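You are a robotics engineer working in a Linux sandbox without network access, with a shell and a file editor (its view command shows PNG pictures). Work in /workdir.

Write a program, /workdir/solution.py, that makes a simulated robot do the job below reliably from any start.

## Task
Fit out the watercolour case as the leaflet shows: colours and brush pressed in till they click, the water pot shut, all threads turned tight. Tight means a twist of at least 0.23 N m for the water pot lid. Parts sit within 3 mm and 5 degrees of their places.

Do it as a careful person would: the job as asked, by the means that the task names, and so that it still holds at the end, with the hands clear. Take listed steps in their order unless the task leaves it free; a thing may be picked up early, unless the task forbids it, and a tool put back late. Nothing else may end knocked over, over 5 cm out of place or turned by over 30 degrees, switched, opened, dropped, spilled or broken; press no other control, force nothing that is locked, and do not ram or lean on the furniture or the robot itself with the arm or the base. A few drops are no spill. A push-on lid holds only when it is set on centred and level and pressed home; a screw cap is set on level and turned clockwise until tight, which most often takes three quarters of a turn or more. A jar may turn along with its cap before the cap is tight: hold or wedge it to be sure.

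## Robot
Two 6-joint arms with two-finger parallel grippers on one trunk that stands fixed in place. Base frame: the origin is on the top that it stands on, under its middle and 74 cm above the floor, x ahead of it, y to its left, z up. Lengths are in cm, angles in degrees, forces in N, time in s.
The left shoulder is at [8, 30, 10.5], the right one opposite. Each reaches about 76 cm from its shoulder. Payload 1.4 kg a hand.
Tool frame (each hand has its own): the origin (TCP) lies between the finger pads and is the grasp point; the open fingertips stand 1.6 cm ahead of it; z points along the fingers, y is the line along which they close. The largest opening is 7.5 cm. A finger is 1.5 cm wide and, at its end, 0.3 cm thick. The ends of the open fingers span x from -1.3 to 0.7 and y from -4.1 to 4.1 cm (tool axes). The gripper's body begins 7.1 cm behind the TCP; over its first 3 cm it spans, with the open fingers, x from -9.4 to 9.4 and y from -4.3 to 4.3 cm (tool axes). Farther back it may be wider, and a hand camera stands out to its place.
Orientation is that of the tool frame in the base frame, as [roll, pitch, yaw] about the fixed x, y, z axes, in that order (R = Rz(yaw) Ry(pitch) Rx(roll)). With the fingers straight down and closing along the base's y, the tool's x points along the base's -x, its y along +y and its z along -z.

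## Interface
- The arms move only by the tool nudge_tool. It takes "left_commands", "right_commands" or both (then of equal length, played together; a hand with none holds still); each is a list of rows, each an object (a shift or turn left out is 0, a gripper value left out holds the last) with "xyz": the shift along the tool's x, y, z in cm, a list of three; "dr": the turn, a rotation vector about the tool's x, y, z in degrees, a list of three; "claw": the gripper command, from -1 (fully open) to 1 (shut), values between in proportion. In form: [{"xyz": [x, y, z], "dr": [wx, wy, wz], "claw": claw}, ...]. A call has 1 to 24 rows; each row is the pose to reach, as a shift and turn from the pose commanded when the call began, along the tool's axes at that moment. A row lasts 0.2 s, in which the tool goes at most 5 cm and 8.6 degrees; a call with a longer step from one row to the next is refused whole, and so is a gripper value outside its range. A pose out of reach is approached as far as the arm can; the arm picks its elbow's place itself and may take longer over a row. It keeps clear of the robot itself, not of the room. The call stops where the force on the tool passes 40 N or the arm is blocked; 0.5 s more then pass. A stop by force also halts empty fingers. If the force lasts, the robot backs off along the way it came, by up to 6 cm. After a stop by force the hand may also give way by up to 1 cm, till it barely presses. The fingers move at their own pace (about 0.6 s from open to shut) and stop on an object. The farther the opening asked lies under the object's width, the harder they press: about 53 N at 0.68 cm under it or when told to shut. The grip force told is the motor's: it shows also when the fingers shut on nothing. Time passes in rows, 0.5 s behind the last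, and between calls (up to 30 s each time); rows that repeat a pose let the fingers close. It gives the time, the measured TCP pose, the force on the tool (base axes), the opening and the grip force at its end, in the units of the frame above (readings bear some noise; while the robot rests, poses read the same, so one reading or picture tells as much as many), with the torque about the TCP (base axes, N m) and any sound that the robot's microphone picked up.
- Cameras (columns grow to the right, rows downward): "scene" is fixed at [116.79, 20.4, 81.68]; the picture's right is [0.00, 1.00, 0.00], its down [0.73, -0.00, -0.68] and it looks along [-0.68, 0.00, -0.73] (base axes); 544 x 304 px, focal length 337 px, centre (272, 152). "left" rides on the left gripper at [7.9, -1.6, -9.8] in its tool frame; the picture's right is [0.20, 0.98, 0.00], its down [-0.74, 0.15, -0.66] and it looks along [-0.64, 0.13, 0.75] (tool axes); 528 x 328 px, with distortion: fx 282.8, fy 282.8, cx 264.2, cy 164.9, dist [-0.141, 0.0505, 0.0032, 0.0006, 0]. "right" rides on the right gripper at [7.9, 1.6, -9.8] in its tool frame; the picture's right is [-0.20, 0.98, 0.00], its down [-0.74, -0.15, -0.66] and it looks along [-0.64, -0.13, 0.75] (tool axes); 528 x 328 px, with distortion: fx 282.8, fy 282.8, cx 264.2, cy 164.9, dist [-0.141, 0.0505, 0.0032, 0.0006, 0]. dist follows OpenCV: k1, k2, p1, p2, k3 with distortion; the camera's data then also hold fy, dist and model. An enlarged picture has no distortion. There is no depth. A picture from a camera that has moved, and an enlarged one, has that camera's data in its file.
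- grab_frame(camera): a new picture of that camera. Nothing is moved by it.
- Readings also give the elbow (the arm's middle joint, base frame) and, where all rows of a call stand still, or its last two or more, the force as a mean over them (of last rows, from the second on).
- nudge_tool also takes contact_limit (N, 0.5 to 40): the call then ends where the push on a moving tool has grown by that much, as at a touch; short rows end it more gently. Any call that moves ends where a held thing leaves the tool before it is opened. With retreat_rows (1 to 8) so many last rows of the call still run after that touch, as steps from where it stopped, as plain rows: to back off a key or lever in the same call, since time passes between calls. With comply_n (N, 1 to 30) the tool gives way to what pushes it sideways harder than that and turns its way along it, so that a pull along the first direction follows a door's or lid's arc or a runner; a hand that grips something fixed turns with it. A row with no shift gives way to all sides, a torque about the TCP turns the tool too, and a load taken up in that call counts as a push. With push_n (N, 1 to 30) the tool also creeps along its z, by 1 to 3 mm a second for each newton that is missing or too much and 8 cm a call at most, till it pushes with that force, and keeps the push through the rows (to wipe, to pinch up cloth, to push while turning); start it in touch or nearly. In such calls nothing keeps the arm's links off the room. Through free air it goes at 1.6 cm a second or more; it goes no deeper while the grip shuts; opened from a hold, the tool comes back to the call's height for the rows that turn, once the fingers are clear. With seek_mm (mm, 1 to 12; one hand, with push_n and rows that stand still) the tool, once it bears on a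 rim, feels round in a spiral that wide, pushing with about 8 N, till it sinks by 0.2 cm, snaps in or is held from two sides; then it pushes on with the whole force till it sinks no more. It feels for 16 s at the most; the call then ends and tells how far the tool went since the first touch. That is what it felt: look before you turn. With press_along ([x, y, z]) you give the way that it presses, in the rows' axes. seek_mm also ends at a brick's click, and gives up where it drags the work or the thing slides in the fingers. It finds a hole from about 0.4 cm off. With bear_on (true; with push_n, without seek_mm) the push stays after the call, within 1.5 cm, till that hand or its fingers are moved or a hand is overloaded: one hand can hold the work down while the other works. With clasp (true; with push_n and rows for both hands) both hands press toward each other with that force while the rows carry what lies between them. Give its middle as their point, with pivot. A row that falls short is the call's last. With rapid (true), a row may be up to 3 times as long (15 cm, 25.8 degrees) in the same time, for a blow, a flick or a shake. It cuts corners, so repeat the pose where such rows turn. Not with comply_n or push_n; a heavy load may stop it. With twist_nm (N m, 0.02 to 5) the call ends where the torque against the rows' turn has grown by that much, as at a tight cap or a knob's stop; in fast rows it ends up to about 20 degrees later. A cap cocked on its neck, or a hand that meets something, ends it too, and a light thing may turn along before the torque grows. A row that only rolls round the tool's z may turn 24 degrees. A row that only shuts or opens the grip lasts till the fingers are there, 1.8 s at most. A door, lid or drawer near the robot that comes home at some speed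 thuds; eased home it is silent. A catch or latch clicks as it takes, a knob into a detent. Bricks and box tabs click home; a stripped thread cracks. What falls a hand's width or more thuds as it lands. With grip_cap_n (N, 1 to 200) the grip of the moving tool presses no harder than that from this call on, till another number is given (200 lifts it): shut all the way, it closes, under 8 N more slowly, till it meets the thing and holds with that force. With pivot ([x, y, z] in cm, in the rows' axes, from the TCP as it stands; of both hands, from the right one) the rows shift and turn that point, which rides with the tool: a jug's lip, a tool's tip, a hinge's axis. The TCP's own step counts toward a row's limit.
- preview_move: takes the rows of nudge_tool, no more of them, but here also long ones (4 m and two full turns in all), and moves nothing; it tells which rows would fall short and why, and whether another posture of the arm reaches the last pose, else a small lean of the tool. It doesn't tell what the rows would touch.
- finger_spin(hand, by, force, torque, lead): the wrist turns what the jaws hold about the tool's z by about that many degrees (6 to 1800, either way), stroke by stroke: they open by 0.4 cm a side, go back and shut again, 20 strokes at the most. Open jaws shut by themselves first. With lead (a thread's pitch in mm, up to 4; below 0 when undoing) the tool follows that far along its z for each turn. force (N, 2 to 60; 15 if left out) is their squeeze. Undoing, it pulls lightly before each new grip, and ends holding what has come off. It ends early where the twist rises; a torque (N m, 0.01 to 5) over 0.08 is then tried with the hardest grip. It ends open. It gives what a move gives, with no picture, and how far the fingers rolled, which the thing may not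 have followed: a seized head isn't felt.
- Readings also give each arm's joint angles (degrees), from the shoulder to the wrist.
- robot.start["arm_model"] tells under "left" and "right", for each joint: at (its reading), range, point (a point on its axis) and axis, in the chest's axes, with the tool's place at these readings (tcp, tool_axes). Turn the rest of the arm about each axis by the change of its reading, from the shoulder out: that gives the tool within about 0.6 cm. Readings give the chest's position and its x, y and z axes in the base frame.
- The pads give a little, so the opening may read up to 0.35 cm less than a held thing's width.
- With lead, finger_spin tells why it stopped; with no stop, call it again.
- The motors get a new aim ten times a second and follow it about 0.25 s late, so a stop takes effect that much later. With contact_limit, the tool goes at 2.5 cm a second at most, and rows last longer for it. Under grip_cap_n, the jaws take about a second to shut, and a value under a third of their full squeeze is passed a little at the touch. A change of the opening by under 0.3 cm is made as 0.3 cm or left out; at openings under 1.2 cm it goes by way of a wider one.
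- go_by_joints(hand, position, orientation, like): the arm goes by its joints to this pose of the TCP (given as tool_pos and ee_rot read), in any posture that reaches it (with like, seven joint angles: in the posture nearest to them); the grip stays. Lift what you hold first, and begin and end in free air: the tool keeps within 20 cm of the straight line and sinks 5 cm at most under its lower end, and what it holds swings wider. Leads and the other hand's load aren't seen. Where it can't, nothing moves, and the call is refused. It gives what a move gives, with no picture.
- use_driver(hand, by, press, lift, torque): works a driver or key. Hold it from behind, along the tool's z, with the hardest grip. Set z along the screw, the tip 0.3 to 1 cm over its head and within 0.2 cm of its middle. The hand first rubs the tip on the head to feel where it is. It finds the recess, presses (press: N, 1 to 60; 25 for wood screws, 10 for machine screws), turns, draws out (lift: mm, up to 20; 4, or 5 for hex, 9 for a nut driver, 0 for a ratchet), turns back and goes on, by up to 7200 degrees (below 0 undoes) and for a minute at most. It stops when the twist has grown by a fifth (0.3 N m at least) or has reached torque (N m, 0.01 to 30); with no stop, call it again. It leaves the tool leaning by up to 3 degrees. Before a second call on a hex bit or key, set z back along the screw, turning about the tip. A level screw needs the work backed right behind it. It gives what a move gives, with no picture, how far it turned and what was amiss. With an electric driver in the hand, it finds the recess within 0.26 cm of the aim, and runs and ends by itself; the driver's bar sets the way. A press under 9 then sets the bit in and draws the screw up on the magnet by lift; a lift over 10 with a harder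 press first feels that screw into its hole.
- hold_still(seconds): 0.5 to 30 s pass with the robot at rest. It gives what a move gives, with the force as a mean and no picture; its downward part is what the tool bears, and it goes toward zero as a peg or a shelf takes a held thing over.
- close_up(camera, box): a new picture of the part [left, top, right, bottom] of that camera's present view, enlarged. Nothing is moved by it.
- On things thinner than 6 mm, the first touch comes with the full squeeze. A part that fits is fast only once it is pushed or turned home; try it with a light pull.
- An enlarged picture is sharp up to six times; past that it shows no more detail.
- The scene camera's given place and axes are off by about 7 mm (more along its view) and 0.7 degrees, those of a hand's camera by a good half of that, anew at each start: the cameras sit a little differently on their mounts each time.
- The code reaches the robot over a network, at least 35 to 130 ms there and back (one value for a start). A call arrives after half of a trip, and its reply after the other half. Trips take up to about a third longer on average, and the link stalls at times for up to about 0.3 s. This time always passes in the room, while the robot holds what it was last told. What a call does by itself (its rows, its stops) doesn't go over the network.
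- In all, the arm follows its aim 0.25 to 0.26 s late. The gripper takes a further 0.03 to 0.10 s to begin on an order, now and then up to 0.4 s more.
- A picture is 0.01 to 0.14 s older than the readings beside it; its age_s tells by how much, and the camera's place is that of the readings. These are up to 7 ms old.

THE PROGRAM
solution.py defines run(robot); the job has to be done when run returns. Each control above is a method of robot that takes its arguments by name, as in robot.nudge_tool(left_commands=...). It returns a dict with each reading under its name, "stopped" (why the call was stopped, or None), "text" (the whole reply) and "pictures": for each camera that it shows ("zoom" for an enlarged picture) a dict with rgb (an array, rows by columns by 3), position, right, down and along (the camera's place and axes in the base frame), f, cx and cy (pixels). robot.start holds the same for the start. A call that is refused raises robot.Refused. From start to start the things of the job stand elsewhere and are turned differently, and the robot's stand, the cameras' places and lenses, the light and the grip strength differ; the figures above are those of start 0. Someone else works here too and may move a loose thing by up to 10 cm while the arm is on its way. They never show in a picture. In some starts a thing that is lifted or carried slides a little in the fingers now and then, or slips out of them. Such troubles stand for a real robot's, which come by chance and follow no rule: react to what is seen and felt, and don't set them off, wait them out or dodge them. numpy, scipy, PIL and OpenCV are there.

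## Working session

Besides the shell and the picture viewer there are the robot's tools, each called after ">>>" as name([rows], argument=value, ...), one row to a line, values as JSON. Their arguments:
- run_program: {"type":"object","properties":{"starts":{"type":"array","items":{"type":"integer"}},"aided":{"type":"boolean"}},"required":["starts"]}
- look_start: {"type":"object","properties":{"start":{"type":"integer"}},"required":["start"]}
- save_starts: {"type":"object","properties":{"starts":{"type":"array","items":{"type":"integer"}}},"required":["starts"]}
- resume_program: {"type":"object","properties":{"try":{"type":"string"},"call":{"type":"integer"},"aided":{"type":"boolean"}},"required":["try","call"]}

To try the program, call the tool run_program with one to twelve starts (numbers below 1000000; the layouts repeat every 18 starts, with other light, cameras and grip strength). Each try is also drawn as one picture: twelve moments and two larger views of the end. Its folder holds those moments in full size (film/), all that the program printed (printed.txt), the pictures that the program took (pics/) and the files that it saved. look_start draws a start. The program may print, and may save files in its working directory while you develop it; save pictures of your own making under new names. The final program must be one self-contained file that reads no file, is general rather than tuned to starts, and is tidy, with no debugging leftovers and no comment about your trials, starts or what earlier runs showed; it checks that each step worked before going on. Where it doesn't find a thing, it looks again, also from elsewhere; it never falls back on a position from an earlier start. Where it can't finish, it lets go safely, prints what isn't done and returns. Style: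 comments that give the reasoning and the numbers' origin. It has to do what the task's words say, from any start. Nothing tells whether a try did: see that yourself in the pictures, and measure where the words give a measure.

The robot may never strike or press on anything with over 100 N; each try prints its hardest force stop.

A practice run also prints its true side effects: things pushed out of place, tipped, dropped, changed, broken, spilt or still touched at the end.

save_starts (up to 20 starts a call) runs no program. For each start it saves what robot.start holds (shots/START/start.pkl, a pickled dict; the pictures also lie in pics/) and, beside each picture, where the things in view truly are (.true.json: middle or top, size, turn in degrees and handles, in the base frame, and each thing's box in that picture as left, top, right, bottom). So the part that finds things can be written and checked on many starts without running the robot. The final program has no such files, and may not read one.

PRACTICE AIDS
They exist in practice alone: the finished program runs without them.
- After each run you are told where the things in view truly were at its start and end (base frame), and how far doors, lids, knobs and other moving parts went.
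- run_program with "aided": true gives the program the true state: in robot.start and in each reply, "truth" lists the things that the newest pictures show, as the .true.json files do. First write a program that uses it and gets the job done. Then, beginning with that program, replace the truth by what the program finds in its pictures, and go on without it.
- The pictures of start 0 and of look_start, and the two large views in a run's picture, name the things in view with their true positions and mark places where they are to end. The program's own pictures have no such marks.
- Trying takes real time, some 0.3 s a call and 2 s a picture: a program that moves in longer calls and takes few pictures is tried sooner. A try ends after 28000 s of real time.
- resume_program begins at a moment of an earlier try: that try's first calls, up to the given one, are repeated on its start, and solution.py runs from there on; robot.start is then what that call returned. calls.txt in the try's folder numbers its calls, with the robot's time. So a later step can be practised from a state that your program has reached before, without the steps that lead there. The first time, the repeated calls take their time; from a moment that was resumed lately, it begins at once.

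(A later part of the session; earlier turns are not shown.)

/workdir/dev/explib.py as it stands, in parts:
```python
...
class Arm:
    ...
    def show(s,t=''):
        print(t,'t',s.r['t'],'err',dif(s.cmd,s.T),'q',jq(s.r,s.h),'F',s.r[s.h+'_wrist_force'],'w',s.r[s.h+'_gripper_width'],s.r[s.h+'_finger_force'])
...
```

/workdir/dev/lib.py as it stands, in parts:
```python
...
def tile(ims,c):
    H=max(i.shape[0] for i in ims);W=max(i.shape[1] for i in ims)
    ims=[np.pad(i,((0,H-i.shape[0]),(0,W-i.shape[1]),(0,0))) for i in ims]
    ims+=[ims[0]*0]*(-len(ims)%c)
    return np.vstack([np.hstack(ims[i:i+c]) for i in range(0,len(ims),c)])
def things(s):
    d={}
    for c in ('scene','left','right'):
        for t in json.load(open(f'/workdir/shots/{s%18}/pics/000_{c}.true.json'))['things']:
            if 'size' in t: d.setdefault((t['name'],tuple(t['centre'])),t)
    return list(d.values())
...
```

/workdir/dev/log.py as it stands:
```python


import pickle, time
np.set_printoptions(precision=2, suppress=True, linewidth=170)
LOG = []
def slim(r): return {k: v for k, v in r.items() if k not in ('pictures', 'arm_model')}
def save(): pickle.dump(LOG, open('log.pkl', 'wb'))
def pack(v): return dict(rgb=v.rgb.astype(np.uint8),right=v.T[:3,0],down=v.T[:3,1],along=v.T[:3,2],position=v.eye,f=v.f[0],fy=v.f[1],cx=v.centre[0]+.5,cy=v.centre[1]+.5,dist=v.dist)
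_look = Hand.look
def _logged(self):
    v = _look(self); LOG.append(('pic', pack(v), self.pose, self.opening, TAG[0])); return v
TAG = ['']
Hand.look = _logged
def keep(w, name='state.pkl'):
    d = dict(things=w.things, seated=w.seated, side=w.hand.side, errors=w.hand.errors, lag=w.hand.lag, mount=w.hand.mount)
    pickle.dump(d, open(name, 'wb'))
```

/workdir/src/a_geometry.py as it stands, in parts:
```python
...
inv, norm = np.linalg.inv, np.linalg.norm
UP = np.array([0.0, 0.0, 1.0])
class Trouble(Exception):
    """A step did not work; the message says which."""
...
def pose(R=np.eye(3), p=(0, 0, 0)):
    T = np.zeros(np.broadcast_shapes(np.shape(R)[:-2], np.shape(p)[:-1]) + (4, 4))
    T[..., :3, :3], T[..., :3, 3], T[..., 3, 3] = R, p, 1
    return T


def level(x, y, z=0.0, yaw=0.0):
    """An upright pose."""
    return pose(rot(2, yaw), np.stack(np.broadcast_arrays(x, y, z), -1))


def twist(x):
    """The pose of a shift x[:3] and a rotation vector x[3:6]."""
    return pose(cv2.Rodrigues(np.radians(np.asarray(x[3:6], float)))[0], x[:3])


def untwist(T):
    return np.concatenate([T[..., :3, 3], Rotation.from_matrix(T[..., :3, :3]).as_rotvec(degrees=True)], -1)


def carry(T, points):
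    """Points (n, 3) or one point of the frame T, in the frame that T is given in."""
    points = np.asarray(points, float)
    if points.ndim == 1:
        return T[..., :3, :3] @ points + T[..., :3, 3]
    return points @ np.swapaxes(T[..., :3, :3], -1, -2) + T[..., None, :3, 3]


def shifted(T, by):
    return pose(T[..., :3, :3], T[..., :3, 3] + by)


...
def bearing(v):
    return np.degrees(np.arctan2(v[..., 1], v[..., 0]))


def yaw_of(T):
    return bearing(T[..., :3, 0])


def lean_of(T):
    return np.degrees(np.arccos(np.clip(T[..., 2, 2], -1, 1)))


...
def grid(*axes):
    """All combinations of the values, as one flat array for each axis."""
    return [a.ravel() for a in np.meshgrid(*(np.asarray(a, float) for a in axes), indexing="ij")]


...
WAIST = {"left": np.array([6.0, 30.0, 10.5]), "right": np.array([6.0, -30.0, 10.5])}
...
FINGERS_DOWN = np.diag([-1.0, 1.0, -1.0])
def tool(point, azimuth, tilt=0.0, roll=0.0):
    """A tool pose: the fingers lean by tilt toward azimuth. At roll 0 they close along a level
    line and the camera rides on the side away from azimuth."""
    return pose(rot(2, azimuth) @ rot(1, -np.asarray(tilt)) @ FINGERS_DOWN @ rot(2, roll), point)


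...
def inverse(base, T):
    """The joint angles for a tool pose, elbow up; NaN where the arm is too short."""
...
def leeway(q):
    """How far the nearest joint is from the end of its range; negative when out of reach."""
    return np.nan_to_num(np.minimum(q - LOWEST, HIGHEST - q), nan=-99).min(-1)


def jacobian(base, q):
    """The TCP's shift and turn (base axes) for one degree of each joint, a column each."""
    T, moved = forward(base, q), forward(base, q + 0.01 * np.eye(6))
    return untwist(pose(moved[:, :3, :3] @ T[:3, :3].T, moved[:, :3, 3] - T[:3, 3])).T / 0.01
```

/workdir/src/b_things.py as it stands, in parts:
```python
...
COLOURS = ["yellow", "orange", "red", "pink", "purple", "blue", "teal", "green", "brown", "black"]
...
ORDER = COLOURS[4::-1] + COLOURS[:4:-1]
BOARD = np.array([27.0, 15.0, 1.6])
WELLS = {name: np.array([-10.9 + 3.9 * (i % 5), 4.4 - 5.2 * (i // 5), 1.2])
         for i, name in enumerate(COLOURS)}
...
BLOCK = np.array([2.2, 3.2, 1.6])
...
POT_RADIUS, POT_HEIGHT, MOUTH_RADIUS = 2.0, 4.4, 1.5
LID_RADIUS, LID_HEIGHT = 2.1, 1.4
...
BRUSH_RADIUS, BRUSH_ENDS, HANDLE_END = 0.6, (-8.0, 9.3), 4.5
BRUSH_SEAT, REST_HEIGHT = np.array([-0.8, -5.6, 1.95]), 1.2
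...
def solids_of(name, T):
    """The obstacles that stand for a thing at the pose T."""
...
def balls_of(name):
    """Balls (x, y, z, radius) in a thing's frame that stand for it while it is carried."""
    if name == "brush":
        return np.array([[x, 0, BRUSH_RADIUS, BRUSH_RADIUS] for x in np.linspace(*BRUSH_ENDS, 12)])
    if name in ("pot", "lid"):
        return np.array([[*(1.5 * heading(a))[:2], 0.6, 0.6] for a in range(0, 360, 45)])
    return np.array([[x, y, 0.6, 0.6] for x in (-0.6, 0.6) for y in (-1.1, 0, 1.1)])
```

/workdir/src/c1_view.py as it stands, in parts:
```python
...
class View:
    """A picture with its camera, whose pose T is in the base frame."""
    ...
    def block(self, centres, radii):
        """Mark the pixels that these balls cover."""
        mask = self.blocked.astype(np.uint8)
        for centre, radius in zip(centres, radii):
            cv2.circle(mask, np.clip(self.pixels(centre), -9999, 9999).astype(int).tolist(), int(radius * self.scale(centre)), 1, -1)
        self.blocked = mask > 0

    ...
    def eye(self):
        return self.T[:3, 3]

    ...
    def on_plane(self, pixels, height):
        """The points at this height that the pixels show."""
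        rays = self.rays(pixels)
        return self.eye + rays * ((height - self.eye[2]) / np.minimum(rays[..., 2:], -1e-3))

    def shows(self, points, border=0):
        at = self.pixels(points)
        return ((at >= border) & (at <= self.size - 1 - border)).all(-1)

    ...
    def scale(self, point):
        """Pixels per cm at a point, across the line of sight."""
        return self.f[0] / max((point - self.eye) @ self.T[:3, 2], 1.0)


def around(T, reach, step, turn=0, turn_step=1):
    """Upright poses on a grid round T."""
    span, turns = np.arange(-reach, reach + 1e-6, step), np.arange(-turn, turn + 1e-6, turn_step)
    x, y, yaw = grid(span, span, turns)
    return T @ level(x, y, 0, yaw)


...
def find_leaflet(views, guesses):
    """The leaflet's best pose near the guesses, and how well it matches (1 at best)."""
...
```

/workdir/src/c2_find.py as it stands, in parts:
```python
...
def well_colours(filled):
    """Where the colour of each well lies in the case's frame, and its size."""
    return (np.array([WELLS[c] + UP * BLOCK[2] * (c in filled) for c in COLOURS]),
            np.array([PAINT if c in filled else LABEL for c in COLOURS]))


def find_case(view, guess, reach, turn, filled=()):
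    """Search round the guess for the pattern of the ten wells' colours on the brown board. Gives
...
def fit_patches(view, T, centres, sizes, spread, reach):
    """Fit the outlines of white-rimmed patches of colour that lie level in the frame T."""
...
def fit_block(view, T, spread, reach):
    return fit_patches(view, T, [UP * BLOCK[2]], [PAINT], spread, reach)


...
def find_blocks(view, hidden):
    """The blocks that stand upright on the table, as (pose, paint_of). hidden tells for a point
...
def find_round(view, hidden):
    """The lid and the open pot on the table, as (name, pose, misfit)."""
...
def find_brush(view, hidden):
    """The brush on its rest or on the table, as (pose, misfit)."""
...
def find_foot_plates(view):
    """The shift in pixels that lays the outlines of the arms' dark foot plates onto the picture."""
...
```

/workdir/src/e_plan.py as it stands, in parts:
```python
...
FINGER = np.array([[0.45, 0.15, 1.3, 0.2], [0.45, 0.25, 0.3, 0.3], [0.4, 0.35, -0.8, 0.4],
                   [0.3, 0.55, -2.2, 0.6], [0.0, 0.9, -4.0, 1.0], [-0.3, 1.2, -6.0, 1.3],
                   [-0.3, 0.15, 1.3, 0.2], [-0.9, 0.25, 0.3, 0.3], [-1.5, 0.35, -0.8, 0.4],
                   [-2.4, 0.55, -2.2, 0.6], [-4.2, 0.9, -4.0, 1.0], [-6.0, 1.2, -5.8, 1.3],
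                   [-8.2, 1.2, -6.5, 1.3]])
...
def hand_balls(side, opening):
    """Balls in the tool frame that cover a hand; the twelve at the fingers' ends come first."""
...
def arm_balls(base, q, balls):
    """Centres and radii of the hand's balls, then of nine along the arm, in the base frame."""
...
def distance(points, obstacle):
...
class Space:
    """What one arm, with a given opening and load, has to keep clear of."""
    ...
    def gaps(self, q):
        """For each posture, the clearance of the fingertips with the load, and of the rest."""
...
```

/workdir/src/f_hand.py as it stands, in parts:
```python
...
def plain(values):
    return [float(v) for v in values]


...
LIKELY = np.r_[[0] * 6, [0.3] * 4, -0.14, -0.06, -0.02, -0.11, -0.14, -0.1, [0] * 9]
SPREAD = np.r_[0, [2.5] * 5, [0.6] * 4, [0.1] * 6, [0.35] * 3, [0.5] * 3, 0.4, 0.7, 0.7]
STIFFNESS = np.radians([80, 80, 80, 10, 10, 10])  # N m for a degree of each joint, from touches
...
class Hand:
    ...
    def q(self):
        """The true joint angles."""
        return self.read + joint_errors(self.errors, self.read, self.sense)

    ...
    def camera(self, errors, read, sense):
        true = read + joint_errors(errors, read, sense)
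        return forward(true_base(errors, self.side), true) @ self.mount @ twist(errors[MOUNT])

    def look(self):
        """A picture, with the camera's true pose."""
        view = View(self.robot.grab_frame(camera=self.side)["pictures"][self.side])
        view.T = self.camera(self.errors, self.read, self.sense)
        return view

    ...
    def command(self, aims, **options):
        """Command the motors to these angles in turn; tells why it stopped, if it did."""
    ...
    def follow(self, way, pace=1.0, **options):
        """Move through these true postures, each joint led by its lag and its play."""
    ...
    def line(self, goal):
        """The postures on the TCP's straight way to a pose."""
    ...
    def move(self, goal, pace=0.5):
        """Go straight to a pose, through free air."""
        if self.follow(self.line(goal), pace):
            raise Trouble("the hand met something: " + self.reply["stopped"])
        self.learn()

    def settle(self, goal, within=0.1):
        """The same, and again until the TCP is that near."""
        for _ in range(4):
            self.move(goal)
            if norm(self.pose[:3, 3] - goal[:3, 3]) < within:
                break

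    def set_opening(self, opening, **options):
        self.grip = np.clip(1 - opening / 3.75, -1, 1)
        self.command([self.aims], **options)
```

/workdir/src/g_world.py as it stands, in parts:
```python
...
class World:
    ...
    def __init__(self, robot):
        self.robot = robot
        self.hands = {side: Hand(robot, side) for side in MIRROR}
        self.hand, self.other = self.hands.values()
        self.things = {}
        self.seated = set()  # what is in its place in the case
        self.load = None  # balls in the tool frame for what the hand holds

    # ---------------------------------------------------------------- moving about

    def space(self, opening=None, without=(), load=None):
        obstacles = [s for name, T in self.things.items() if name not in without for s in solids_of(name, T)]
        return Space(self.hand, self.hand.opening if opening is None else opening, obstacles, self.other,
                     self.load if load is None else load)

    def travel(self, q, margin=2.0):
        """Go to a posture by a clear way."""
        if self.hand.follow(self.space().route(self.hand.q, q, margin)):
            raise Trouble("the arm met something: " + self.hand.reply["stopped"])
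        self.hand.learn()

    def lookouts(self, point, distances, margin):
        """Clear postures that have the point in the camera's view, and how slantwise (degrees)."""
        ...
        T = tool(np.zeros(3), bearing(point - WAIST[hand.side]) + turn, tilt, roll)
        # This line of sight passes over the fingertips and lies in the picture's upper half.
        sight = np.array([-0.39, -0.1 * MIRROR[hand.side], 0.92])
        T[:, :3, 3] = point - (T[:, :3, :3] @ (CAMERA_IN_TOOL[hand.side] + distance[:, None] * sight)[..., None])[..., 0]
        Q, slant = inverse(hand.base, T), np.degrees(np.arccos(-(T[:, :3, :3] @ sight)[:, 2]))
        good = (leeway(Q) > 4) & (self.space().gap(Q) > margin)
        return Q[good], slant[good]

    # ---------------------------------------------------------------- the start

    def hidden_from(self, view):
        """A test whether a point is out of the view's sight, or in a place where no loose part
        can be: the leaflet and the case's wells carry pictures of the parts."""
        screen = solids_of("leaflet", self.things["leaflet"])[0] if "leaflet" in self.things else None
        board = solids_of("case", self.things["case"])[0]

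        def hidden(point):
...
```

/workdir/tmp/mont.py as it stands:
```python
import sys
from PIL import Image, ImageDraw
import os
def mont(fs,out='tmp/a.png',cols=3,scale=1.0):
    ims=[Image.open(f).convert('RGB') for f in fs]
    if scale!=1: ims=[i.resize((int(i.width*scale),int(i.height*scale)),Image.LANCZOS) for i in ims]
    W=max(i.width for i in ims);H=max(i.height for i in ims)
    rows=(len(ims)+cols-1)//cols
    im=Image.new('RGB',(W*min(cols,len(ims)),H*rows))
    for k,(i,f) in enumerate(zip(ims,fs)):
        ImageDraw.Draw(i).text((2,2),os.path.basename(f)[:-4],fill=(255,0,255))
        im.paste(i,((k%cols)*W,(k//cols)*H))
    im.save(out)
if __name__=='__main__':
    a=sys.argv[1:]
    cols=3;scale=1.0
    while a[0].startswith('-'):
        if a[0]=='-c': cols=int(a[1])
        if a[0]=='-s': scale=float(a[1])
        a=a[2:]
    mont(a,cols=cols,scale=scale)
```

```bash
cd /workdir; python3 - <<'E'
p='/workdir/src/g_world.py';s=open(p).read()
old=s[s.index('    # ---------------------------------------------------------------- the start'):]
new='''    # ---------------------------------------------------------------- looking

    def hidden_from(self, view):
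        """A test whether a point is out of the view's sight, or in a place where no loose part
        can be: the leaflet and the case's wells carry pictures of the parts."""
        screen, board = (solids_of(name, self.things[name])[0] for name in ("leaflet", "case"))

        def hidden(point):
            sight = np.linspace(point, view.eye, int(norm(view.eye - point)) + 2)
            return (distance(sight, screen).min() < -1 or distance(point * [1, 1, 0], board) < 0.3
                    or norm(point - WAIST[self.hand.side]) > 90)
        return hidden

    def sightings(self, views):
        """The loose parts that the views show, each at the pose that fits best."""
        found = []
        for view in views:
            hidden = self.hidden_from(view)
            found += [(COLOURS[paint.argmin()], T, paint.min()) for T, paint in find_blocks(view, hidden)]
            found += find_round(view, hidden) + [("brush", *f) for f in find_brush(view, hidden)]
        return {name: T for name, T, _ in sorted(found, key=lambda f: -f[2])}

    def note(self, seen):
        for name, T in seen.items():
            if name in self.seated or name == self.held:
                continue
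            # What was taken to lie on that very spot is not there.
            for other in [n for n in LOOSE if n in self.things and norm(self.things[n][:3, 3] - T[:3, 3]) < 1.5]:
                del self.things[other]
            self.things[name] = T
            if name == "brush" and T[2, 3] > REST_HEIGHT / 2:
                self.things["rest"] = T @ level(0, 0, -T[2, 3])

    def scene_view(self, box=None):
        """The fixed camera's picture, or an enlarged part of it, with the arms marked."""
        view = View(self.robot.close_up(camera="scene", box=[int(v) for v in box])["pictures"]["zoom"] if box is not None
                    else self.robot.grab_frame(camera="scene")["pictures"]["scene"])
        view.T = self.scene_error @ view.T
        for hand in self.hands.values():
            view.block(*arm_balls(hand.base, hand.q, hand_balls(hand.side, hand.opening)))
        return view

    def scene_tiles(self, scene):
        """Enlarged pictures, at 8 pixels per cm, of what the arm can reach; they overlap."""
        size = scene.size * min(scene.scale(self.things["case"][:3, 3]) / 8, 0.6)
        counts = np.ceil((scene.size - 0.2 * size) / (0.8 * size)).astype(int)
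        tiles = []
        for corner in itertools.product(*(np.linspace(0, s, n) for s, n in zip(scene.size - size, counts))):
            spots = scene.on_plane(corner + size * np.array(grid([0.2, 0.5, 0.8], [0.2, 0.5, 0.8])).T, 0)
            if ((norm(spots - WAIST[self.hand.side], axis=1) < 75) & (spots[:, 0] > 8)).any():
                tiles.append(self.scene_view([*corner, *(corner + size)]))
        return tiles

    # ---------------------------------------------------------------- the start

    def survey(self):
        """Find the things with the fixed camera, and choose the arm nearer to the case."""
        self.scene_error = np.eye(4)
        scene = self.scene_view()
        # The camera's mount is off; the foot plates show by what angle.
        right, down = np.degrees(find_foot_plates(scene) / scene.f)
        self.scene_error = scene.T @ twist([0, 0, 0, down, -right, 0]) @ inv(scene.T)
        scene.T = self.scene_error @ scene.T
        case = find_case(scene, level(35, 0), 50, 180)[0]
        self.hand, self.other = sorted(self.hands.values(), key=lambda h: norm(case[:3, 3] - WAIST[h.side]))
        # The leaflet stands about 24 cm behind the case; only if it isn't there, search the whole table.
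        leaflet, match = find_leaflet([scene], around(case @ level(5, 24), 16, 2, 30, 6))
        if match < 0.4:
            leaflet = find_leaflet([scene], around(level(35, 0), 54, 3, 180, 12))[0]
        self.things = {"case": case, "leaflet": leaflet}
        self.note(self.sightings(self.scene_tiles(scene)))
        return scene

    def calibrate(self, scene):
        """Look at the case from postures that differ as much as they can, and fit the arm's errors
        such that all pictures agree on a case that lies on the table."""
        hand, coarse = self.hand, self.things["case"]
        Q, slant = self.lookouts(carry(coarse, np.mean(list(WELLS.values()), axis=0)), (20, 24, 28), 3.5)
        Q, weight = Q[slant < 48], np.array([2, 2, 2, 1, 1, 0.5])
        if len(Q) < 12:
            raise Trouble("no room to look at the case")
        chosen = [Q[norm(Q - np.median(Q, axis=0), axis=1).argmin()]]
        while len(chosen) < 12:
            chosen.append(Q[norm((Q[:, None] - np.array(chosen)) * weight, axis=2).min(1).argmax()])
        sights, views, spare, chosen, split = [], [], chosen[7:], chosen[:7], 0
        while len(sights) < 7 + 2 * (split > 0) and chosen + spare and (sights or len(chosen) > 4):
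            pool = chosen or spare
            self.travel(pool.pop(norm(np.array(pool) - hand.q, axis=1).argmin() if sights else 0), 3.0)
            view = hand.look()
            case, score = find_case(view, self.things["case"], 14, 30)
            fit = fit_patches(view, case, *well_colours(()), (1.5, 1.5, 1.5, 5, 5, 5), 9)
            if score > 3.5 and fit.share > 0.5:
                sights.append((hand.read, hand.sense, inv(view.T) @ fit.T))
                views.append(view)
                # Someone may move the case meanwhile: try that between any two of the pictures.
                _, split, hand.errors, first, self.things["case"] = min(
                    (hand.fit(sights, split) for split in range(len(sights))), key=lambda f: f[0])
        if len(sights) < 5:
            raise Trouble("the hand's camera does not find the case")
        # The hand's map is turned a little about its waist, and shifted: bring the fixed camera's to it.
        waist, found = pose(p=WAIST[hand.side]), first[:3, 3]
        if norm(found - coarse[:3, 3]) < 2.5:
            turn = waist @ level(0, 0, 0, bearing(found - waist[:3, 3]) - bearing(coarse[:3, 3] - waist[:3, 3])) @ inv(waist)
            turn = shifted(turn, found - carry(turn, coarse[:3, 3]))
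            self.things.update({name: turn @ T for name, T in self.things.items() if name != "case"})
            self.scene_error, scene.T = turn @ self.scene_error, turn @ scene.T
        # The arm has moved, so the fixed camera now sees other parts of the leaflet.
        self.things["leaflet"] = find_leaflet([scene, self.scene_view()], around(self.things["leaflet"], 10, 2, 18, 6))[0]
        for view, (read, sense, _) in zip(views, sights):
            view.T = hand.camera(hand.errors, read, sense)
            self.note(self.sightings([view]))
'''
s=s.replace(old,new)
s=s.replace("        self.load = None  # balls in the tool frame for what the hand holds\n","        self.held, self.in_hand = None, None  # the name of what the hand holds, and its pose in the tool frame\n        self.scene_error = np.eye(4)\n")
old=s[s.index('    def space('):s.index('    def travel')]
new='''    def space(self, opening=None, without=(), loaded=True):
        obstacles = [s for name, T in self.things.items() if name not in without for s in solids_of(name, T)]
        load = None
        if self.held and loaded:
            load = balls_of(self.held)
            load[:, :3] = carry(self.in_hand, load[:, :3])
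        return Space(self.hand, self.hand.opening if opening is None else opening, obstacles, self.other, load)

'''
s=s.replace(old,new)
open(p,'w').write(s)

p='/workdir/src/f_hand.py';s=open(p).read()
s=s.replace('''    def look(self):''','''    def fit(self, sights, split):
        """The errors with which these sights of the case (readings, senses, its pose in the camera's
        frame) agree best, if it was moved before the one numbered split. Gives the misfit, split,
        the errors, and the case's first and last pose."""
        read, sense, seen = (np.array(column) for column in zip(*sights))
        ends = (self.camera(self.errors, read, sense) @ seen)[[0, -1]]
        ends, count = level(ends[:, 0, 3], ends[:, 1, 3], 0, yaw_of(ends)), len(LIKELY)

        def unpack(x):
            dx, dy, turn = x[count:].reshape(2, 3).T
            cases = (ends @ level(dx, dy, 0, turn))[(np.arange(len(sights)) >= split).astype(int)]
            return LIKELY + SPREAD * x[:count], cases

        def misses(x):
            errors, cases = unpack(x)
            off = untwist(inv(cases) @ self.camera(errors, read, sense) @ seen)
            return np.r_[x[:count], x[count:] / 100, (off / [0.1, 0.1, 0.1, 0.25, 0.25, 0.25]).ravel()]  # a picture's scatter

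        result = least_squares(misses, np.zeros(count + 6), loss="soft_l1")
        errors, cases = unpack(result.x)
        return result.cost + 8 * (split > 0), split, errors, cases[0], cases[-1]

    def look(self):''')
open(p,'w').write(s)
p='/workdir/src/b_things.py';s=open(p).read()
s=s.replace('''BOARD = np''','''LOOSE = COLOURS + ["brush", "lid", "pot"]
BOARD = np''')
open(p,'w').write(s)
E
sed -i '1d' src/a_geometry.py
cat > src/h_job.py <<'E'


# ======================================================================================
# The job
# ======================================================================================

def grasp(azimuth, tilt, height):
    """Tool poses in a thing's frame: the pads on its middle, the fingertips this high over its foot."""
    T = tool(np.zeros(3), azimuth, tilt)
    lowest = (carry(T, FINGER[:, :3])[..., 2] - FINGER[:, 3]).min(-1)
    T[..., :3, 3] = -carry(T, [0, 0, 0.95])
    T[..., 2, 3] = height - lowest
    return T


def grasps_of(name):
    """The ways to grip a thing: tool poses in its frame, and its width between the fingers."""
    tilts = np.arange(-25, 51, 5)
    if name in COLOURS:
        azimuth, tilt = grid([0, 90, 180, 270], tilts)
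        return grasp(azimuth, tilt, 0.7), np.where(azimuth % 180, BLOCK[0], BLOCK[1])  # a well is 0.4 deep
    if name == "brush":
        azimuth, tilt = grid([0, 180], tilts)
        return grasp(azimuth, tilt, 0.0), 0 * tilt + 2 * BRUSH_RADIUS
    azimuth, tilt = grid(np.arange(0, 360, 15), tilts)
    if name == "lid":
        return grasp(azimuth, tilt, 0.4), 0 * tilt + 2 * LID_RADIUS
    return grasp(azimuth, tilt, 1.8), 0 * tilt + 2 * POT_RADIUS


class Job(World):
    def costs(self, poses, opening, without, rise=3.5):
        """How awkward it is to bring the tool down to these poses; infinite where it can't be done."""
        Q = inverse(self.hand.base, np.array([poses, shifted(poses, rise * UP)]))
        room = leeway(Q - [0, 0, 8, 0, 0, 0] * (Q[..., 2:3] < 90)).min(0)  # a straight elbow is unsteady
        fine, coarse = np.full((2, len(poses)), -1.0)
        space = self.space(opening, without, loaded=False)
        fine[room > 2], coarse[room > 2] = np.minimum(*(space.gaps(q[room > 2]) for q in Q))
        cost = (np.maximum(1 - room / 20, 0) ** 2 * 3 + np.maximum(1 - coarse / 2.5, 0) ** 2 * 3
                + np.maximum(1 - fine / 0.7, 0) * 2 + (lean_of(poses @ pose(FINGERS_DOWN)) / 35) ** 2)
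        return np.where((fine > 0.1) & (coarse > 0.5), cost, np.inf)

    def plan(self, name, goals):
        """The best grasp with which a thing can be taken and also set down at one of the goals."""
        G, widths = grasps_of(name)
        cost = np.full((len(G), len(goals)), np.inf)
        for width in set(widths):
            pick = np.where(widths == width, self.costs(self.things[name] @ G, width + 1.6, [name]), np.inf)
            able = np.isfinite(pick)
            if able.any():
                place = self.costs((goals @ G[able, None]).reshape(-1, 4, 4), width + 0.7, [name])
                cost[able] = pick[able, None] + 1.5 * place.reshape(-1, len(goals))
        i, j = np.unravel_index(cost.argmin(), cost.shape)
        return (G[i], widths[i], goals[j]) if np.isfinite(cost[i, j]) else None

    def hover(self, T, rise):
        self.travel(inverse(self.hand.base, shifted(T, rise * UP)))

    def see_case(self, view):
        wells, sizes = well_colours(self.seated)
        case = self.things["case"]
        shown = view.shows(carry(case, wells), 8)
        fit = fit_patches(view, case, wells[shown], sizes[shown], (0.5, 0.5, 0.15, 0.3, 0.3, 1), 6)
        return fit
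E
cat > dev/e7.py <<'E'

def said(r):
    t = r['text']; ks = [k for k in r if k not in SEEN]; SEEN.update(ks)
    return (r['stopped'], [l for l in t.split('\n') if not any(l.startswith(p) for p in ('left_', 'right_', 'chest', 't:'))], ks)
SEEN = set()
def push(h, force, rows=3):
    J = jacobian(h.base, h.q); torque = J[:3].T @ force * 57.3 / 100
    d = torque / STIFFNESS
    d = d + np.clip(d / 0.3, -1, 1) * h.lag.mean(0)
    return h.command(h.read + np.r_[np.linspace(0, 1, rows + 1)[1:], 1][:, None] * d)

def run(robot):
    w = Job(robot); w.calibrate(w.survey()); h = w.hand; SEEN.update(h.reply)
    n = 0
    for name in ORDER:
        if name not in w.things: print(name, 'unseen'); continue
        goals = w.things['case'] @ level(*WELLS[name], np.array([0, 180]))
        p = w.plan(name, goals)
        if p is None: print(name, 'no plan'); continue
        G, width, goal = p; goal = inv(w.things['case']) @ goal; TAG[0] = name
        print('==', name, width, 'tilt', lean_of(G @ pose(FINGERS_DOWN)).round())
        h.grip = 1 - (width + 1.6) / 3.75
        w.hover(w.things[name] @ G, 4)
        for rise in (1.5, 0):
            v = h.look(); f = fit_block(v, w.things[name], (1, 1, .1, .3, .3, 8), 14 if rise else 4)
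            print('  seen', f.share.round(2), untwist(inv(w.things[name]) @ f.T))
            w.things[name] = level(*f.T[:2, 3], 0, yaw_of(f.T))
            h.settle(shifted(w.things[name] @ G, rise * UP), 0.15)
        print('  at', untwist(inv(w.things[name] @ G) @ h.pose))
        h.set_opening(0); w.in_hand = inv(h.pose) @ w.things.pop(name); w.held = name
        print('  grip', h.opening, h.reply[h.side + '_finger_force'])
        h.move(shifted(h.pose, 4 * UP))
        v = h.look(); f = fit_block(v, h.pose @ w.in_hand, (.4, .4, .2, 2, 2, 3), 8)
        print('  in hand', f.share.round(2), untwist(G @ inv(h.pose) @ f.T)); w.in_hand = inv(h.pose) @ f.T
        w.hover(w.things['case'] @ goal @ inv(w.in_hand), 3.5)
        for rise in (0.8, 0.7, None):
            v = h.look(); fc = w.see_case(v); f = fit_block(v, h.pose @ w.in_hand, (.2, .2, .1, 1, 1, 1), 4)
            w.in_hand = inv(h.pose) @ f.T
            print('  case', fc.share.round(2), untwist(inv(w.things['case']) @ fc.T), 'block', f.share.round(2), untwist(inv(fc.T @ goal) @ f.T))
            w.things['case'] = fc.T
            if rise: h.settle(shifted(fc.T @ goal @ inv(w.in_hand), rise * UP), 0.08)
        def state(tag):
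            v = h.look(); fc = w.see_case(v); f = fit_block(v, h.pose @ w.in_hand, (.2, .2, .2, 2, 2, 2), 5)
            print('  ', tag, untwist(inv(fc.T @ goal) @ f.T), 'read', untwist(inv(w.things['case'] @ goal) @ h.pose @ w.in_hand)[:3], h.reply[h.side + '_wrist_force'], said(h.reply))
        h.follow(h.line(w.things['case'] @ goal @ inv(w.in_hand)), 0.2); state('down')
        down = plain(h.pose[:3, :3].T @ -UP)
        if n % 2 == 0:
            for F in (5, 12, 20, 30):
                push(h, -F * UP); state('push %d' % F)
                if 'click' in h.reply['text']: break
        else:
            h.command([h.aims] * 3, push_n=25, seek_mm=3, press_along=down); h.aim = None; state('seek')
        n += 1
        h.follow([h.q]); h.set_opening(width + 0.7); w.held = None
        h.move(shifted(h.pose, 3 * UP))
        w.things[name] = w.things['case'] @ goal
        v = h.look(); fc = w.see_case(v); f = fit_block(v, w.things[name], (.2, .2, .3, 3, 3, 2), 6)
        print('  left', f.share.round(2), untwist(inv(fc.T @ goal) @ f.T)); w.seated.add(name); w.things['case'] = level(*fc.T[:2, 3], 0, yaw_of(fc.T))
        if n == 4: break
    keep(w); save()
E
./mk dev/log.py dev/e7.py
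```

```text
(no output)
```

>>> run_program(starts=[1])

```text
start 1: the program crashed; ended at 167 s after 155 calls; force stops 0; side effects: pancase orange is still touched; picture: runs/015_start1/film.png
truly, at the start (base frame, cm): watercolour case middle [43.5, -33.6, 1.5], turned -60.0 degrees; water pot middle [67.0, -37.1, 2.2], turned -19.0 degrees; watercolour block middle [26.6, -23.1, 0.8], turned -65.0 degrees; watercolour block middle [27.3, -4.5, 0.8], turned -16.0 degrees; watercolour block middle [26.6, -11.5, 0.8], turned -40.0 degrees; watercolour block middle [50.1, -62.4, 0.8], turned -26.0 degrees; watercolour block middle [45.3, -11.9, 0.8], turned -53.0 degrees; watercolour block middle [58.9, -52.1, 0.8], turned -37.0 degrees; watercolour block middle [21.4, -31.7, 0.8], turned -26.0 degrees; watercolour block middle [31.1, -15.1, 0.8], turned -52.0 degrees; watercolour block middle [39.8, -50.9, 0.8], turned -73.0 degrees; watercolour block middle [14.9, -27.8, 0.8], turned -68.0 degrees; water pot lid middle [65.6, -55.1, 0.7], turned 152.0 degrees; travel brush middle [52.8, -22.3, 1.8], turned -46.0 degrees; etching press drive gear middle [44.0, 36.9, 7.0], turned to 0.0 degrees (shut 0.0, open 360.0); etching press roller middle [59.1, 52.0, 16.3], turned to 0.0 degrees (shut 0.0, open 360.0)
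truly, at the end (base frame, cm): watercolour case middle [48.9, -38.2, 1.5], turned -60.0 degrees; water pot middle [67.0, -37.1, 2.2], turned -19.0 degrees; watercolour block middle [26.6, -23.1, 0.8], turned -65.0 degrees; watercolour block middle [27.5, -4.5, 4.9], turned -16.0 degrees; watercolour block middle [51.0, -33.4, 2.2], turned -62.0 degrees; watercolour block middle [53.2, -36.7, 2.0], turned -61.0 degrees; watercolour block middle [55.1, -40.1, 1.9], turned -59.0 degrees; watercolour block middle [58.9, -52.1, 0.8], turned -37.0 degrees; watercolour block middle [21.4, -31.7, 0.8], turned -26.0 degrees; watercolour block middle [31.1, -15.1, 0.8], turned -52.0 degrees; watercolour block middle [39.8, -50.9, 0.8], turned -73.0 degrees; watercolour block middle [14.9, -27.8, 0.8], turned -68.0 degrees; water pot lid middle [65.6, -55.1, 0.7], turned 152.0 degrees; travel brush middle [52.8, -22.3, 1.8], turned -46.0 degrees; etching press drive gear middle [44.0, 36.9, 7.0], turned to 0.0 degrees (shut 0.0, open 360.0); brush rest middle [52.3, -21.8, 0.9], turned -46.0 degrees
truly, parts that move: etching press drive gear turns from 0 (shut) to 360 (open) degrees: 0 at the start, 0 to 0 on the way, 0 at the end; etching press roller turns from 0 (shut) to 360 (open) degrees: 0 at the start, 0 to 0 on the way, 0 at the end; etching press bearings slides from 0 (shut) to 4 (open) mm: 0 at the start, 0 to 0 on the way, 0 at the end
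-11.7, 3.8, 7.6] (None, ["right joints allow a turn about the tool's z of: [70.0, -170.0]", 'the right tool went since the first touch: [0.03, 0.0, -0.01]', 'stops so far: 1'], ['left_mean force', 'right_mean force', 'the right tool went since the first touch'])
  left 0.71 [-0.01 -0.02  0.12 -0.09 -0.94 -0.33]
== red 2.2 tilt 15.0
  seen 1.0 [-0.18 -0.23 -0.07  0.01 -0.02 -0.12]
  seen 1.0 [-0.03 -0.14 -0.   -0.09 -0.01  0.33]
  at [ 0.03  0.06  0.09 -0.04  0.5  -0.07]
  grip 2.09 53.7
  in hand 0.29 [-0.06  0.02  0.07 -0.31 -0.12  0.17]
  case 0.8 [-0.28  0.2   0.02 -0.11  0.14  0.42] block 0.58 [-0.66  0.55  4.15 -1.57  0.18 -0.9 ]
  case 0.64 [ 0.12 -0.16 -0.05  0.1  -0.12 -0.16] block 0.67 [ 0.15 -0.12  0.74 -0.11 -0.19  0.19]
  case 0.64 [-0.06 -0.07 -0.04  0.02  0.04  0.02] block 0.62 [ 0.   -0.11  0.71  0.04  0.2   0.07]
   down [ 0.09 -0.01  0.26  0.05 -0.19  0.25] read [0.09 0.04 0.23] [6.1, 0.7, 5.6] (None, ["right joints allow a turn about the tool's z of: [160.0, -80.0]", 'stops so far: 1'], [])
   push 5 [ 0.09  0.01  0.27  0.21 -0.09  0.18] read [0.07 0.02 0.21] [4.4, -0.1, 11.1] (None, ["right joints allow a turn about the tool's z of: [160.0, -80.0]", 'stops so far: 1'], [])
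   push 12 [ 0.09 -0.01  0.25  0.34  0.04  0.18] read [0.14 0.1  0.13] [5.9, 0.5, 19.4] (None, ["right joints allow a turn about the tool's z of: [160.0, -80.0]", 'stops so far: 1'], [])
   push 20 [ 0.07  0.07  0.24  1.   -0.08  0.23] read [ 0.25  0.31 -0.12] [3.6, 0.1, 22.9] (None, ["right joints allow a turn about the tool's z of: [160.0, -80.0]", 'stops so far: 1'], [])
   push 30 [ 0.37  0.8  -0.81  2.42 -0.8   0.33] read [ 0.41  0.5  -0.71] [5.1, -0.6, 35.8] (None, ["right joints allow a turn about the tool's z of: [160.0, -80.0]", 'stops so far: 1'], [])
  left 0.5 [-0.03  0.12 -0.05  0.63 -0.7  -0.07]
== orange 2.2 tilt 10.0
  seen 1.0 [-0.19 -0.15 -0.04 -0.03 -0.03  1.17]
  seen 0.54 [ 0.04 -0.04 -0.02 -0.   -0.    0.28]
  at [ 0.08 -0.06  0.1  -0.03  0.16  0.18]
  grip 2.09 53.6
Traceback (most recent call last):
  File "solution.py", line 1264, in run
    print('  in hand', f.share.round(2), untwist(G @ inv(h.pose) @ f.T)); w.in_hand = inv(h.pose) @ f.T
                       ^^^^^^^^^^^^^
AttributeError: 'float' object has no attribute 'round'
```

```bash
cd /workdir; cut -c1-260 runs/015_start1/printed.txt | head -40; cat > tmp/show.py <<'E'
from dev.lib import *
# usage: show.py run tag [first last] [crop]
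L=[l for l in pickle.load(open(glob.glob(f'runs/{sys.argv[1]}*/log.pkl')[0],'rb')) if l[0]=='pic' and sys.argv[2] in l[4]]
a,b=(int(x) for x in sys.argv[3:5]) if len(sys.argv)>3 else (0,12)
print(len(L));wr(tile([l[1]['rgb'] for l in L[a:b]],3))
E
ls runs/015_start1/pics | grep -c png; ls runs/015_start1/pics | grep png | tail -30 | tr '\n' ' '
```

```text
== purple 3.2 tilt 25.0
  seen 1.0 [-0.5   0.31 -0.01 -0.03 -0.02  0.7 ]
  seen 0.92 [ 0.14 -0.07  0.03 -0.01  0.   -0.05]
  at [ 0.05 -0.01 -0.07 -0.19  0.03 -0.15]
  grip 3.08 53.7
  in hand 0.54 [-0.05  0.07  0.    0.37  0.54 -0.32]
  case 0.89 [-0.04  0.05 -0.04  0.09 -0.02  0.26] block 0.67 [-0.44  0.56  3.12  0.65 -0.36 -0.91]
  case 0.35 [ 0.06 -0.06  0.03  0.11 -0.05 -0.29] block 0.38 [ 0.18 -0.02  0.53  0.51 -0.29  0.32]
  case 0.35 [ 0.12  0.06 -0.01  0.05 -0.07  0.06] block 0.38 [0.15 0.07 0.8  0.25 0.01 0.22]
   down [-0.12 -0.07  0.22 -0.13  0.08  0.12] read [-0.01  0.07  0.22] [1.3, -0.4, 3.3] (None, ["right joints allow a turn about the tool's z of: [70.0, -170.0]"], [])
   push 5 [-0.18  0.07  0.    0.05  0.01 -0.19] read [ 0.08  0.2  -0.1 ] [-0.4, -0.8, 8.8] (None, ["right joints allow a turn about the tool's z of: [70.0, -170.0]"], [])
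   push 12 [ 0.02  0.14 -0.26  0.51 -0.31  0.23] read [ 0.21  0.25 -0.33] [3.5, -0.6, 17.2] (None, ["right joints allow a turn about the tool's z of: [70.0, -170.0]"], [])
   push 20 [ 0.41  0.45 -0.63  0.85 -0.75  0.18] read [ 0.39  0.45 -0.64] [0.7, 0.8, 24.1] (None, ["right joints allow a turn about the tool's z of: [70.0, -170.0]"], [])
   push 30 [-0.18  0.05 -0.06  0.28  0.17  0.28] read [ 0.02  0.16 -0.19] [2.5, 0.5, 6.3] ('stopped in row 7 (right hand): the arm was blocked (hand on something outside); the commanded pose is now the measured one', ["right joints allow a turn about the tool'
  left 0.71 [-0.05  0.   -0.08  0.19 -0.94  0.46]
== pink 3.2 tilt 25.0
  seen 0.71 [-0.29 -0.37  0.03  0.   -0.    1.22]
  seen 0.29 [-0.19  0.    0.   -0.   -0.   -0.21]
  at [-0.17 -0.08 -0.05  0.04 -0.34 -0.02]
  grip 3.08 53.8
  in hand 0.62 [ 0.15  0.03 -0.05  0.13  1.17  0.27]
  case 0.58 [ 0.02 -0.2  -0.01  0.06 -0.11 -0.33] block 0.33 [ 0.31 -0.3   3.24  0.54 -0.43  1.58]
  case 0.54 [-0.09  0.19 -0.   -0.01 -0.05  0.2 ] block 0.38 [-0.16  0.18  0.79 -0.2   0.26 -0.29]
  case 0.55 [ 0.05 -0.   -0.05 -0.1  -0.01 -0.05] block 0.33 [ 0.04 -0.07  0.74 -0.72 -0.16 -0.23]
   down [-0.18 -0.02  0.07  0.41  0.1   0.18] read [-0.05  0.06  0.05] [1.6, 0.0, 5.4] (None, ["right joints allow a turn about the tool's z of: [60.0, -170.0]", 'stops so far: 1'], [])
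   seek [-0.18 -0.02  0.05  0.85  0.09  1.8 ] read [-0.2  -0.02 -0.05] [-11.7, 3.8, 7.6] (None, ["right joints allow a turn about the tool's z of: [70.0, -170.0]", 'the right tool went since the first touch: [0.03, 0.0, -0.01]', 'stops so far: 1'], ['left_mean
  left 0.71 [-0.01 -0.02  0.12 -0.09 -0.94 -0.33]
== red 2.2 tilt 15.0
  seen 1.0 [-0.18 -0.23 -0.07  0.01 -0.02 -0.12]
  seen 1.0 [-0.03 -0.14 -0.   -0.09 -0.01  0.33]
  at [ 0.03  0.06  0.09 -0.04  0.5  -0.07]
  grip 2.09 53.7
  in hand 0.29 [-0.06  0.02  0.07 -0.31 -0.12  0.17]
  case 0.8 [-0.28  0.2   0.02 -0.11  0.14  0.42] block 0.58 [-0.66  0.55  4.15 -1.57  0.18 -0.9 ]
  case 0.64 [ 0.12 -0.16 -0.05  0.1  -0.12 -0.16] block 0.67 [ 0.15 -0.12  0.74 -0.11 -0.19  0.19]
  case 0.64 [-0.06 -0.07 -0.04  0.02  0.04  0.02] block 0.62 [ 0.   -0.11  0.71  0.04  0.2   0.07]
   down [ 0.09 -0.01  0.26  0.05 -0.19  0.25] read [0.09 0.04 0.23] [6.1, 0.7, 5.6] (None, ["right joints allow a turn about the tool's z of: [160.0, -80.0]", 'stops so far: 1'], [])
   push 5 [ 0.09  0.01  0.27  0.21 -0.09  0.18] read [0.07 0.02 0.21] [4.4, -0.1, 11.1] (None, ["right joints allow a turn about the tool's z of: [160.0, -80.0]", 'stops so far: 1'], [])
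   push 12 [ 0.09 -0.01  0.25  0.34  0.04  0.18] read [0.14 0.1  0.13] [5.9, 0.5, 19.4] (None, ["right joints allow a turn about the tool's z of: [160.0, -80.0]", 'stops so far: 1'], [])
   push 20 [ 0.07  0.07  0.24  1.   -0.08  0.23] read [ 0.25  0.31 -0.12] [3.6, 0.1, 22.9] (None, ["right joints allow a turn about the tool's z of: [160.0, -80.0]", 'stops so far: 1'], [])
61
072_right.png 074_right.png 076_right.png 079_right.png 081_right.png 087_right.png 089_right.png 095_right.png 103_right.png 105_right.png 111_right.png 113_right.png 116_right.png 119_right.png 124_right.png 127_right.png 132_right.png 137_right.png 139_right.png 144_right.png 150_right.png 152_right.png 154_right.png 156_right.png 159_right.png 161_right.png 165_right.png 168_right.png 173_right.png 179_right.png 
```

```bash
cd /workdir; cut -c1-420 runs/015_start1/printed.txt | sed -n 14p; cd runs/015_start1/pics; ls *right.png | tr '\n' ' ' | sed 's/_right.png//g'; cd /workdir;  P=runs/015_start1/pics; python3 tmp/mont.py -c 3 $P/{095,103,105,111,113,116,127,137,150,159,168,179}_right.png
```

```text
   push 30 [-0.18  0.05 -0.06  0.28  0.17  0.28] read [ 0.02  0.16 -0.19] [2.5, 0.5, 6.3] ('stopped in row 7 (right hand): the arm was blocked (hand on something outside); the commanded pose is now the measured one', ["right joints allow a turn about the tool's z of: [70.0, -170.0]", 'stops so far: 1', 'stopped in row 7 (right hand): the arm was blocked (hand on something outside); the commanded pose is now the measu
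000 013 015 017 020 024 026 029 031 034 036 039 042 045 051 056 058 064 070 072 074 076 079 081 087 089 095 103 105 111 113 116 119 124 127 132 137 139 144 150 152 154 156 159 161 165 168 173 179 
```

View /workdir/tmp/a.png

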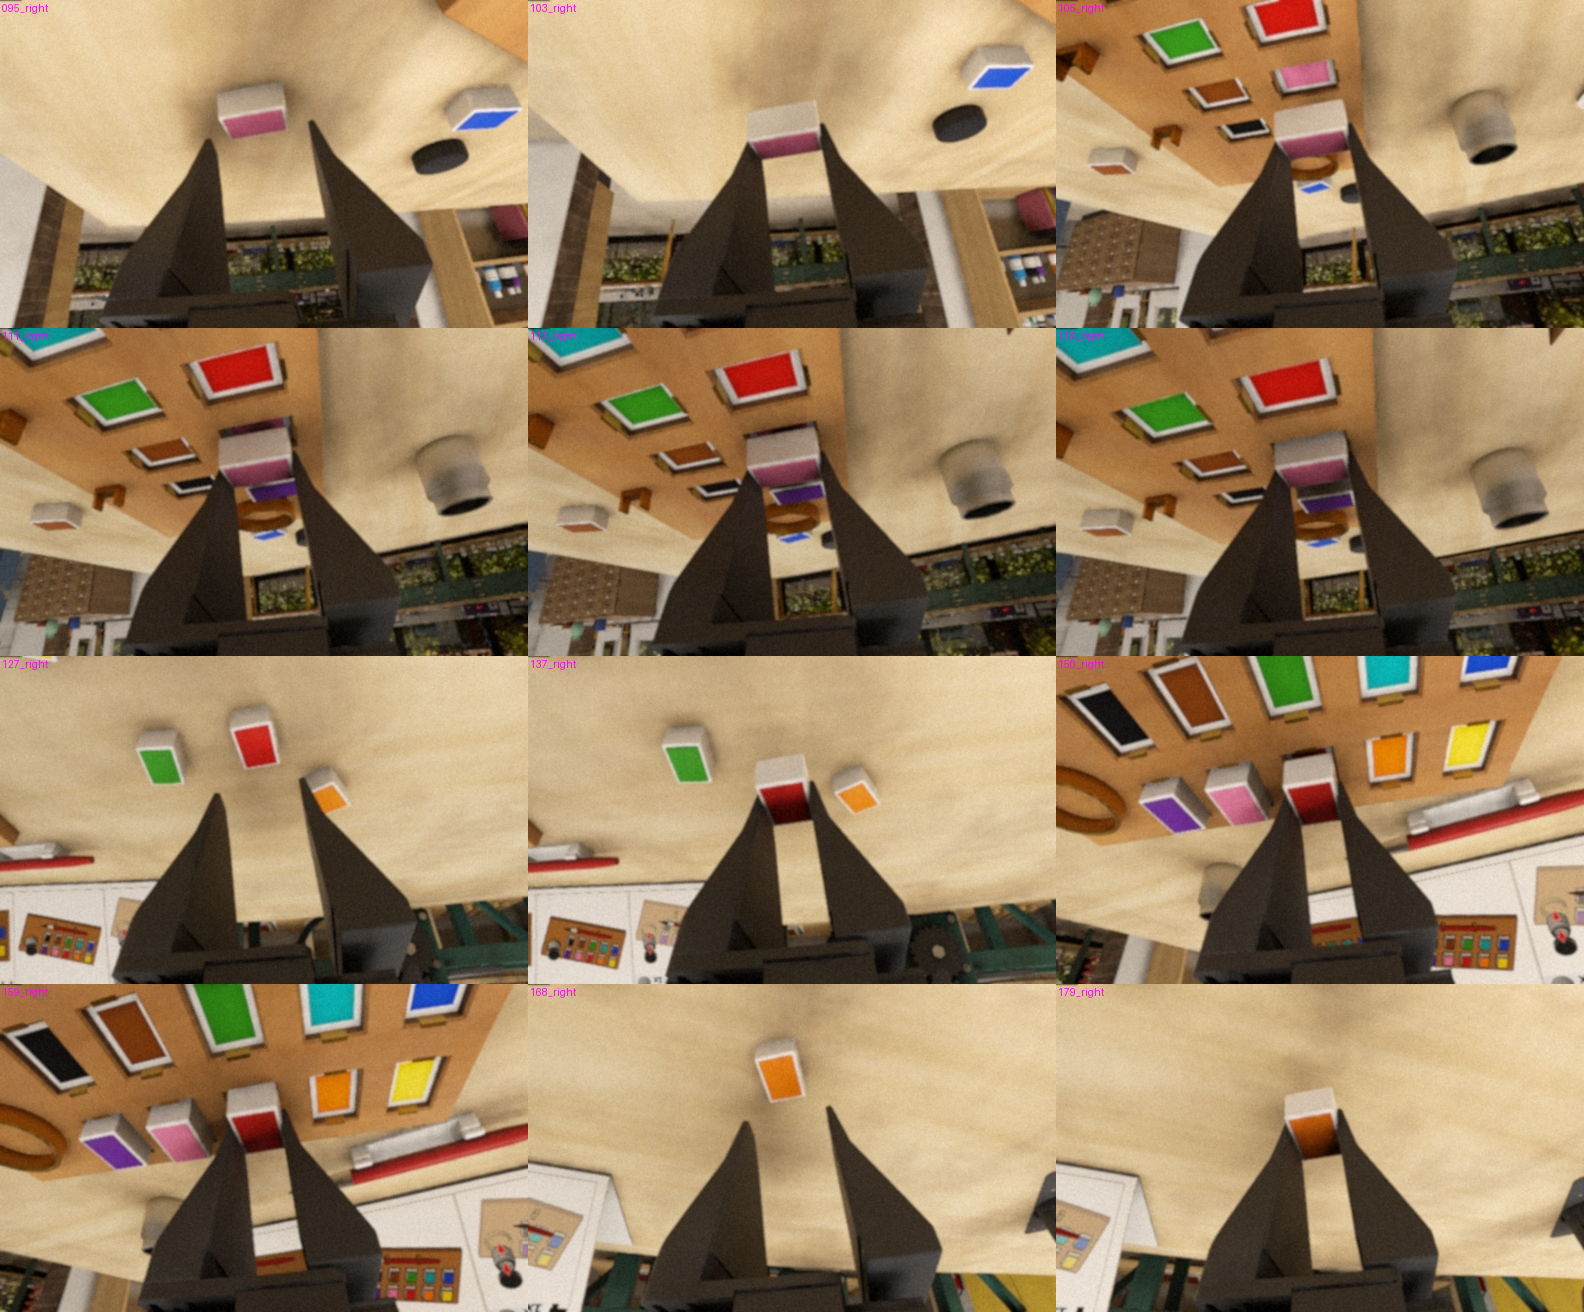

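```bash
cd /workdir; grep -ril "click\|sound" runs/015_start1 start0 | head; sed -n 60,82p runs/015_start1/calls.txt; python3 - <<'E'
import pickle
st=pickle.load(open('/workdir/shots/1/start.pkl','rb'));print(st['text'][-900:]);print(list(st))
import json
for t in json.load(open('/workdir/shots/0/pics/000_scene.true.json'))['things'][:3]: print(t)
print([k for k in json.load(open('/workdir/shots/0/pics/000_scene.true.json'))])
E
```

```text
runs/015_start1/solution.py
60 67.8 s nudge_tool
61 67.8 s grab_frame
62 69.2 s nudge_tool
63 69.3 s grab_frame
64 70.7 s nudge_tool
65 70.8 s grab_frame
66 72.1 s nudge_tool
67 72.2 s grab_frame
68 74.3 s nudge_tool
69 74.3 s grab_frame
70 75.1 s go_by_joints
71 76.1 s nudge_tool
72 77.1 s nudge_tool
73 78.2 s nudge_tool
74 78.3 s grab_frame
75 80.5 s nudge_tool
76 80.5 s grab_frame
77 82.1 s nudge_tool
78 83.1 s nudge_tool
79 84.0 s nudge_tool
80 85.0 s nudge_tool
81 85.0 s grab_frame
82 86.0 s nudge_tool
t: 0.0
left_tool_pos: [38.87, 21.9, 12.06]
left_ee_rot: [-179.1, -0.2, 179.5]
left_wrist_force: [0.9, 0.6, 0.0]
left_moment: [-0.02, -0.02, -0.03]
left_gripper_width: 7.5
left_finger_force: 0.1
left_joint angles: [11.9, 24.6, 0.0, 75.6, 79.8, 89.0, 11.4]
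left_elbow: [18.69, 27.3, 34.5]
right_tool_pos: [18.85, -63.1, 11.56]
right_ee_rot: [-180.0, -0.2, 178.9]
right_wrist_force: [0.1, -0.7, 0.8]
right_moment: [0.01, 0.03, -0.02]
right_gripper_width: 7.5
right_finger_force: 0.1
right_joint angles: [-62.4, 22.8, 0.0, 79.2, 78.1, 90.2, -61.4]
right_elbow: [11.69, -40.9, 34.81]
chest position: [0.0, -0.01, 10.48]
chest axes: [[1.0, 0.0, 0.0], [0.0, 1.0, 0.0], [0.0, 0.0, 1.0]]
['stopped', 'text', 't', 'left_tool_pos', 'left_ee_rot', 'left_wrist_force', 'left_moment', 'left_gripper_width', 'left_finger_force', 'left_joint angles', 'left_elbow', 'right_tool_pos', 'right_ee_rot', 'right_wrist_force', 'right_moment', 'right_gripper_width', 'right_finger_force', 'right_joint angles', 'right_elbow', 'chest position', 'chest axes', 'pictures', 'arm_model']
{'name': 'watercolour case', 'centre': [46.6, 30.1, 1.5], 'size': [27.0, 15.0, 3.0], 'yaw': 45.0, 'tilt': 0, 'foot_top_z': [0.0, 3.0], 'box': [255, 132, 350, 205]}
{'name': 'water pot', 'centre': [57.9, 46.5, 2.2], 'size': [4.0, 4.0, 4.4], 'yaw': 51.0, 'tilt': 0, 'foot_top_z': [0.0, 4.4], 'box': [352, 181, 368, 200]}
{'name': 'watercolour block', 'centre': [51.6, 10.6, 0.8], 'size': [2.2, 3.2, 1.6], 'yaw': 32.0, 'tilt': 0, 'foot_top_z': [0.0, 1.6], 'box': [232, 171, 245, 183]}
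['time_s', 'things']
```

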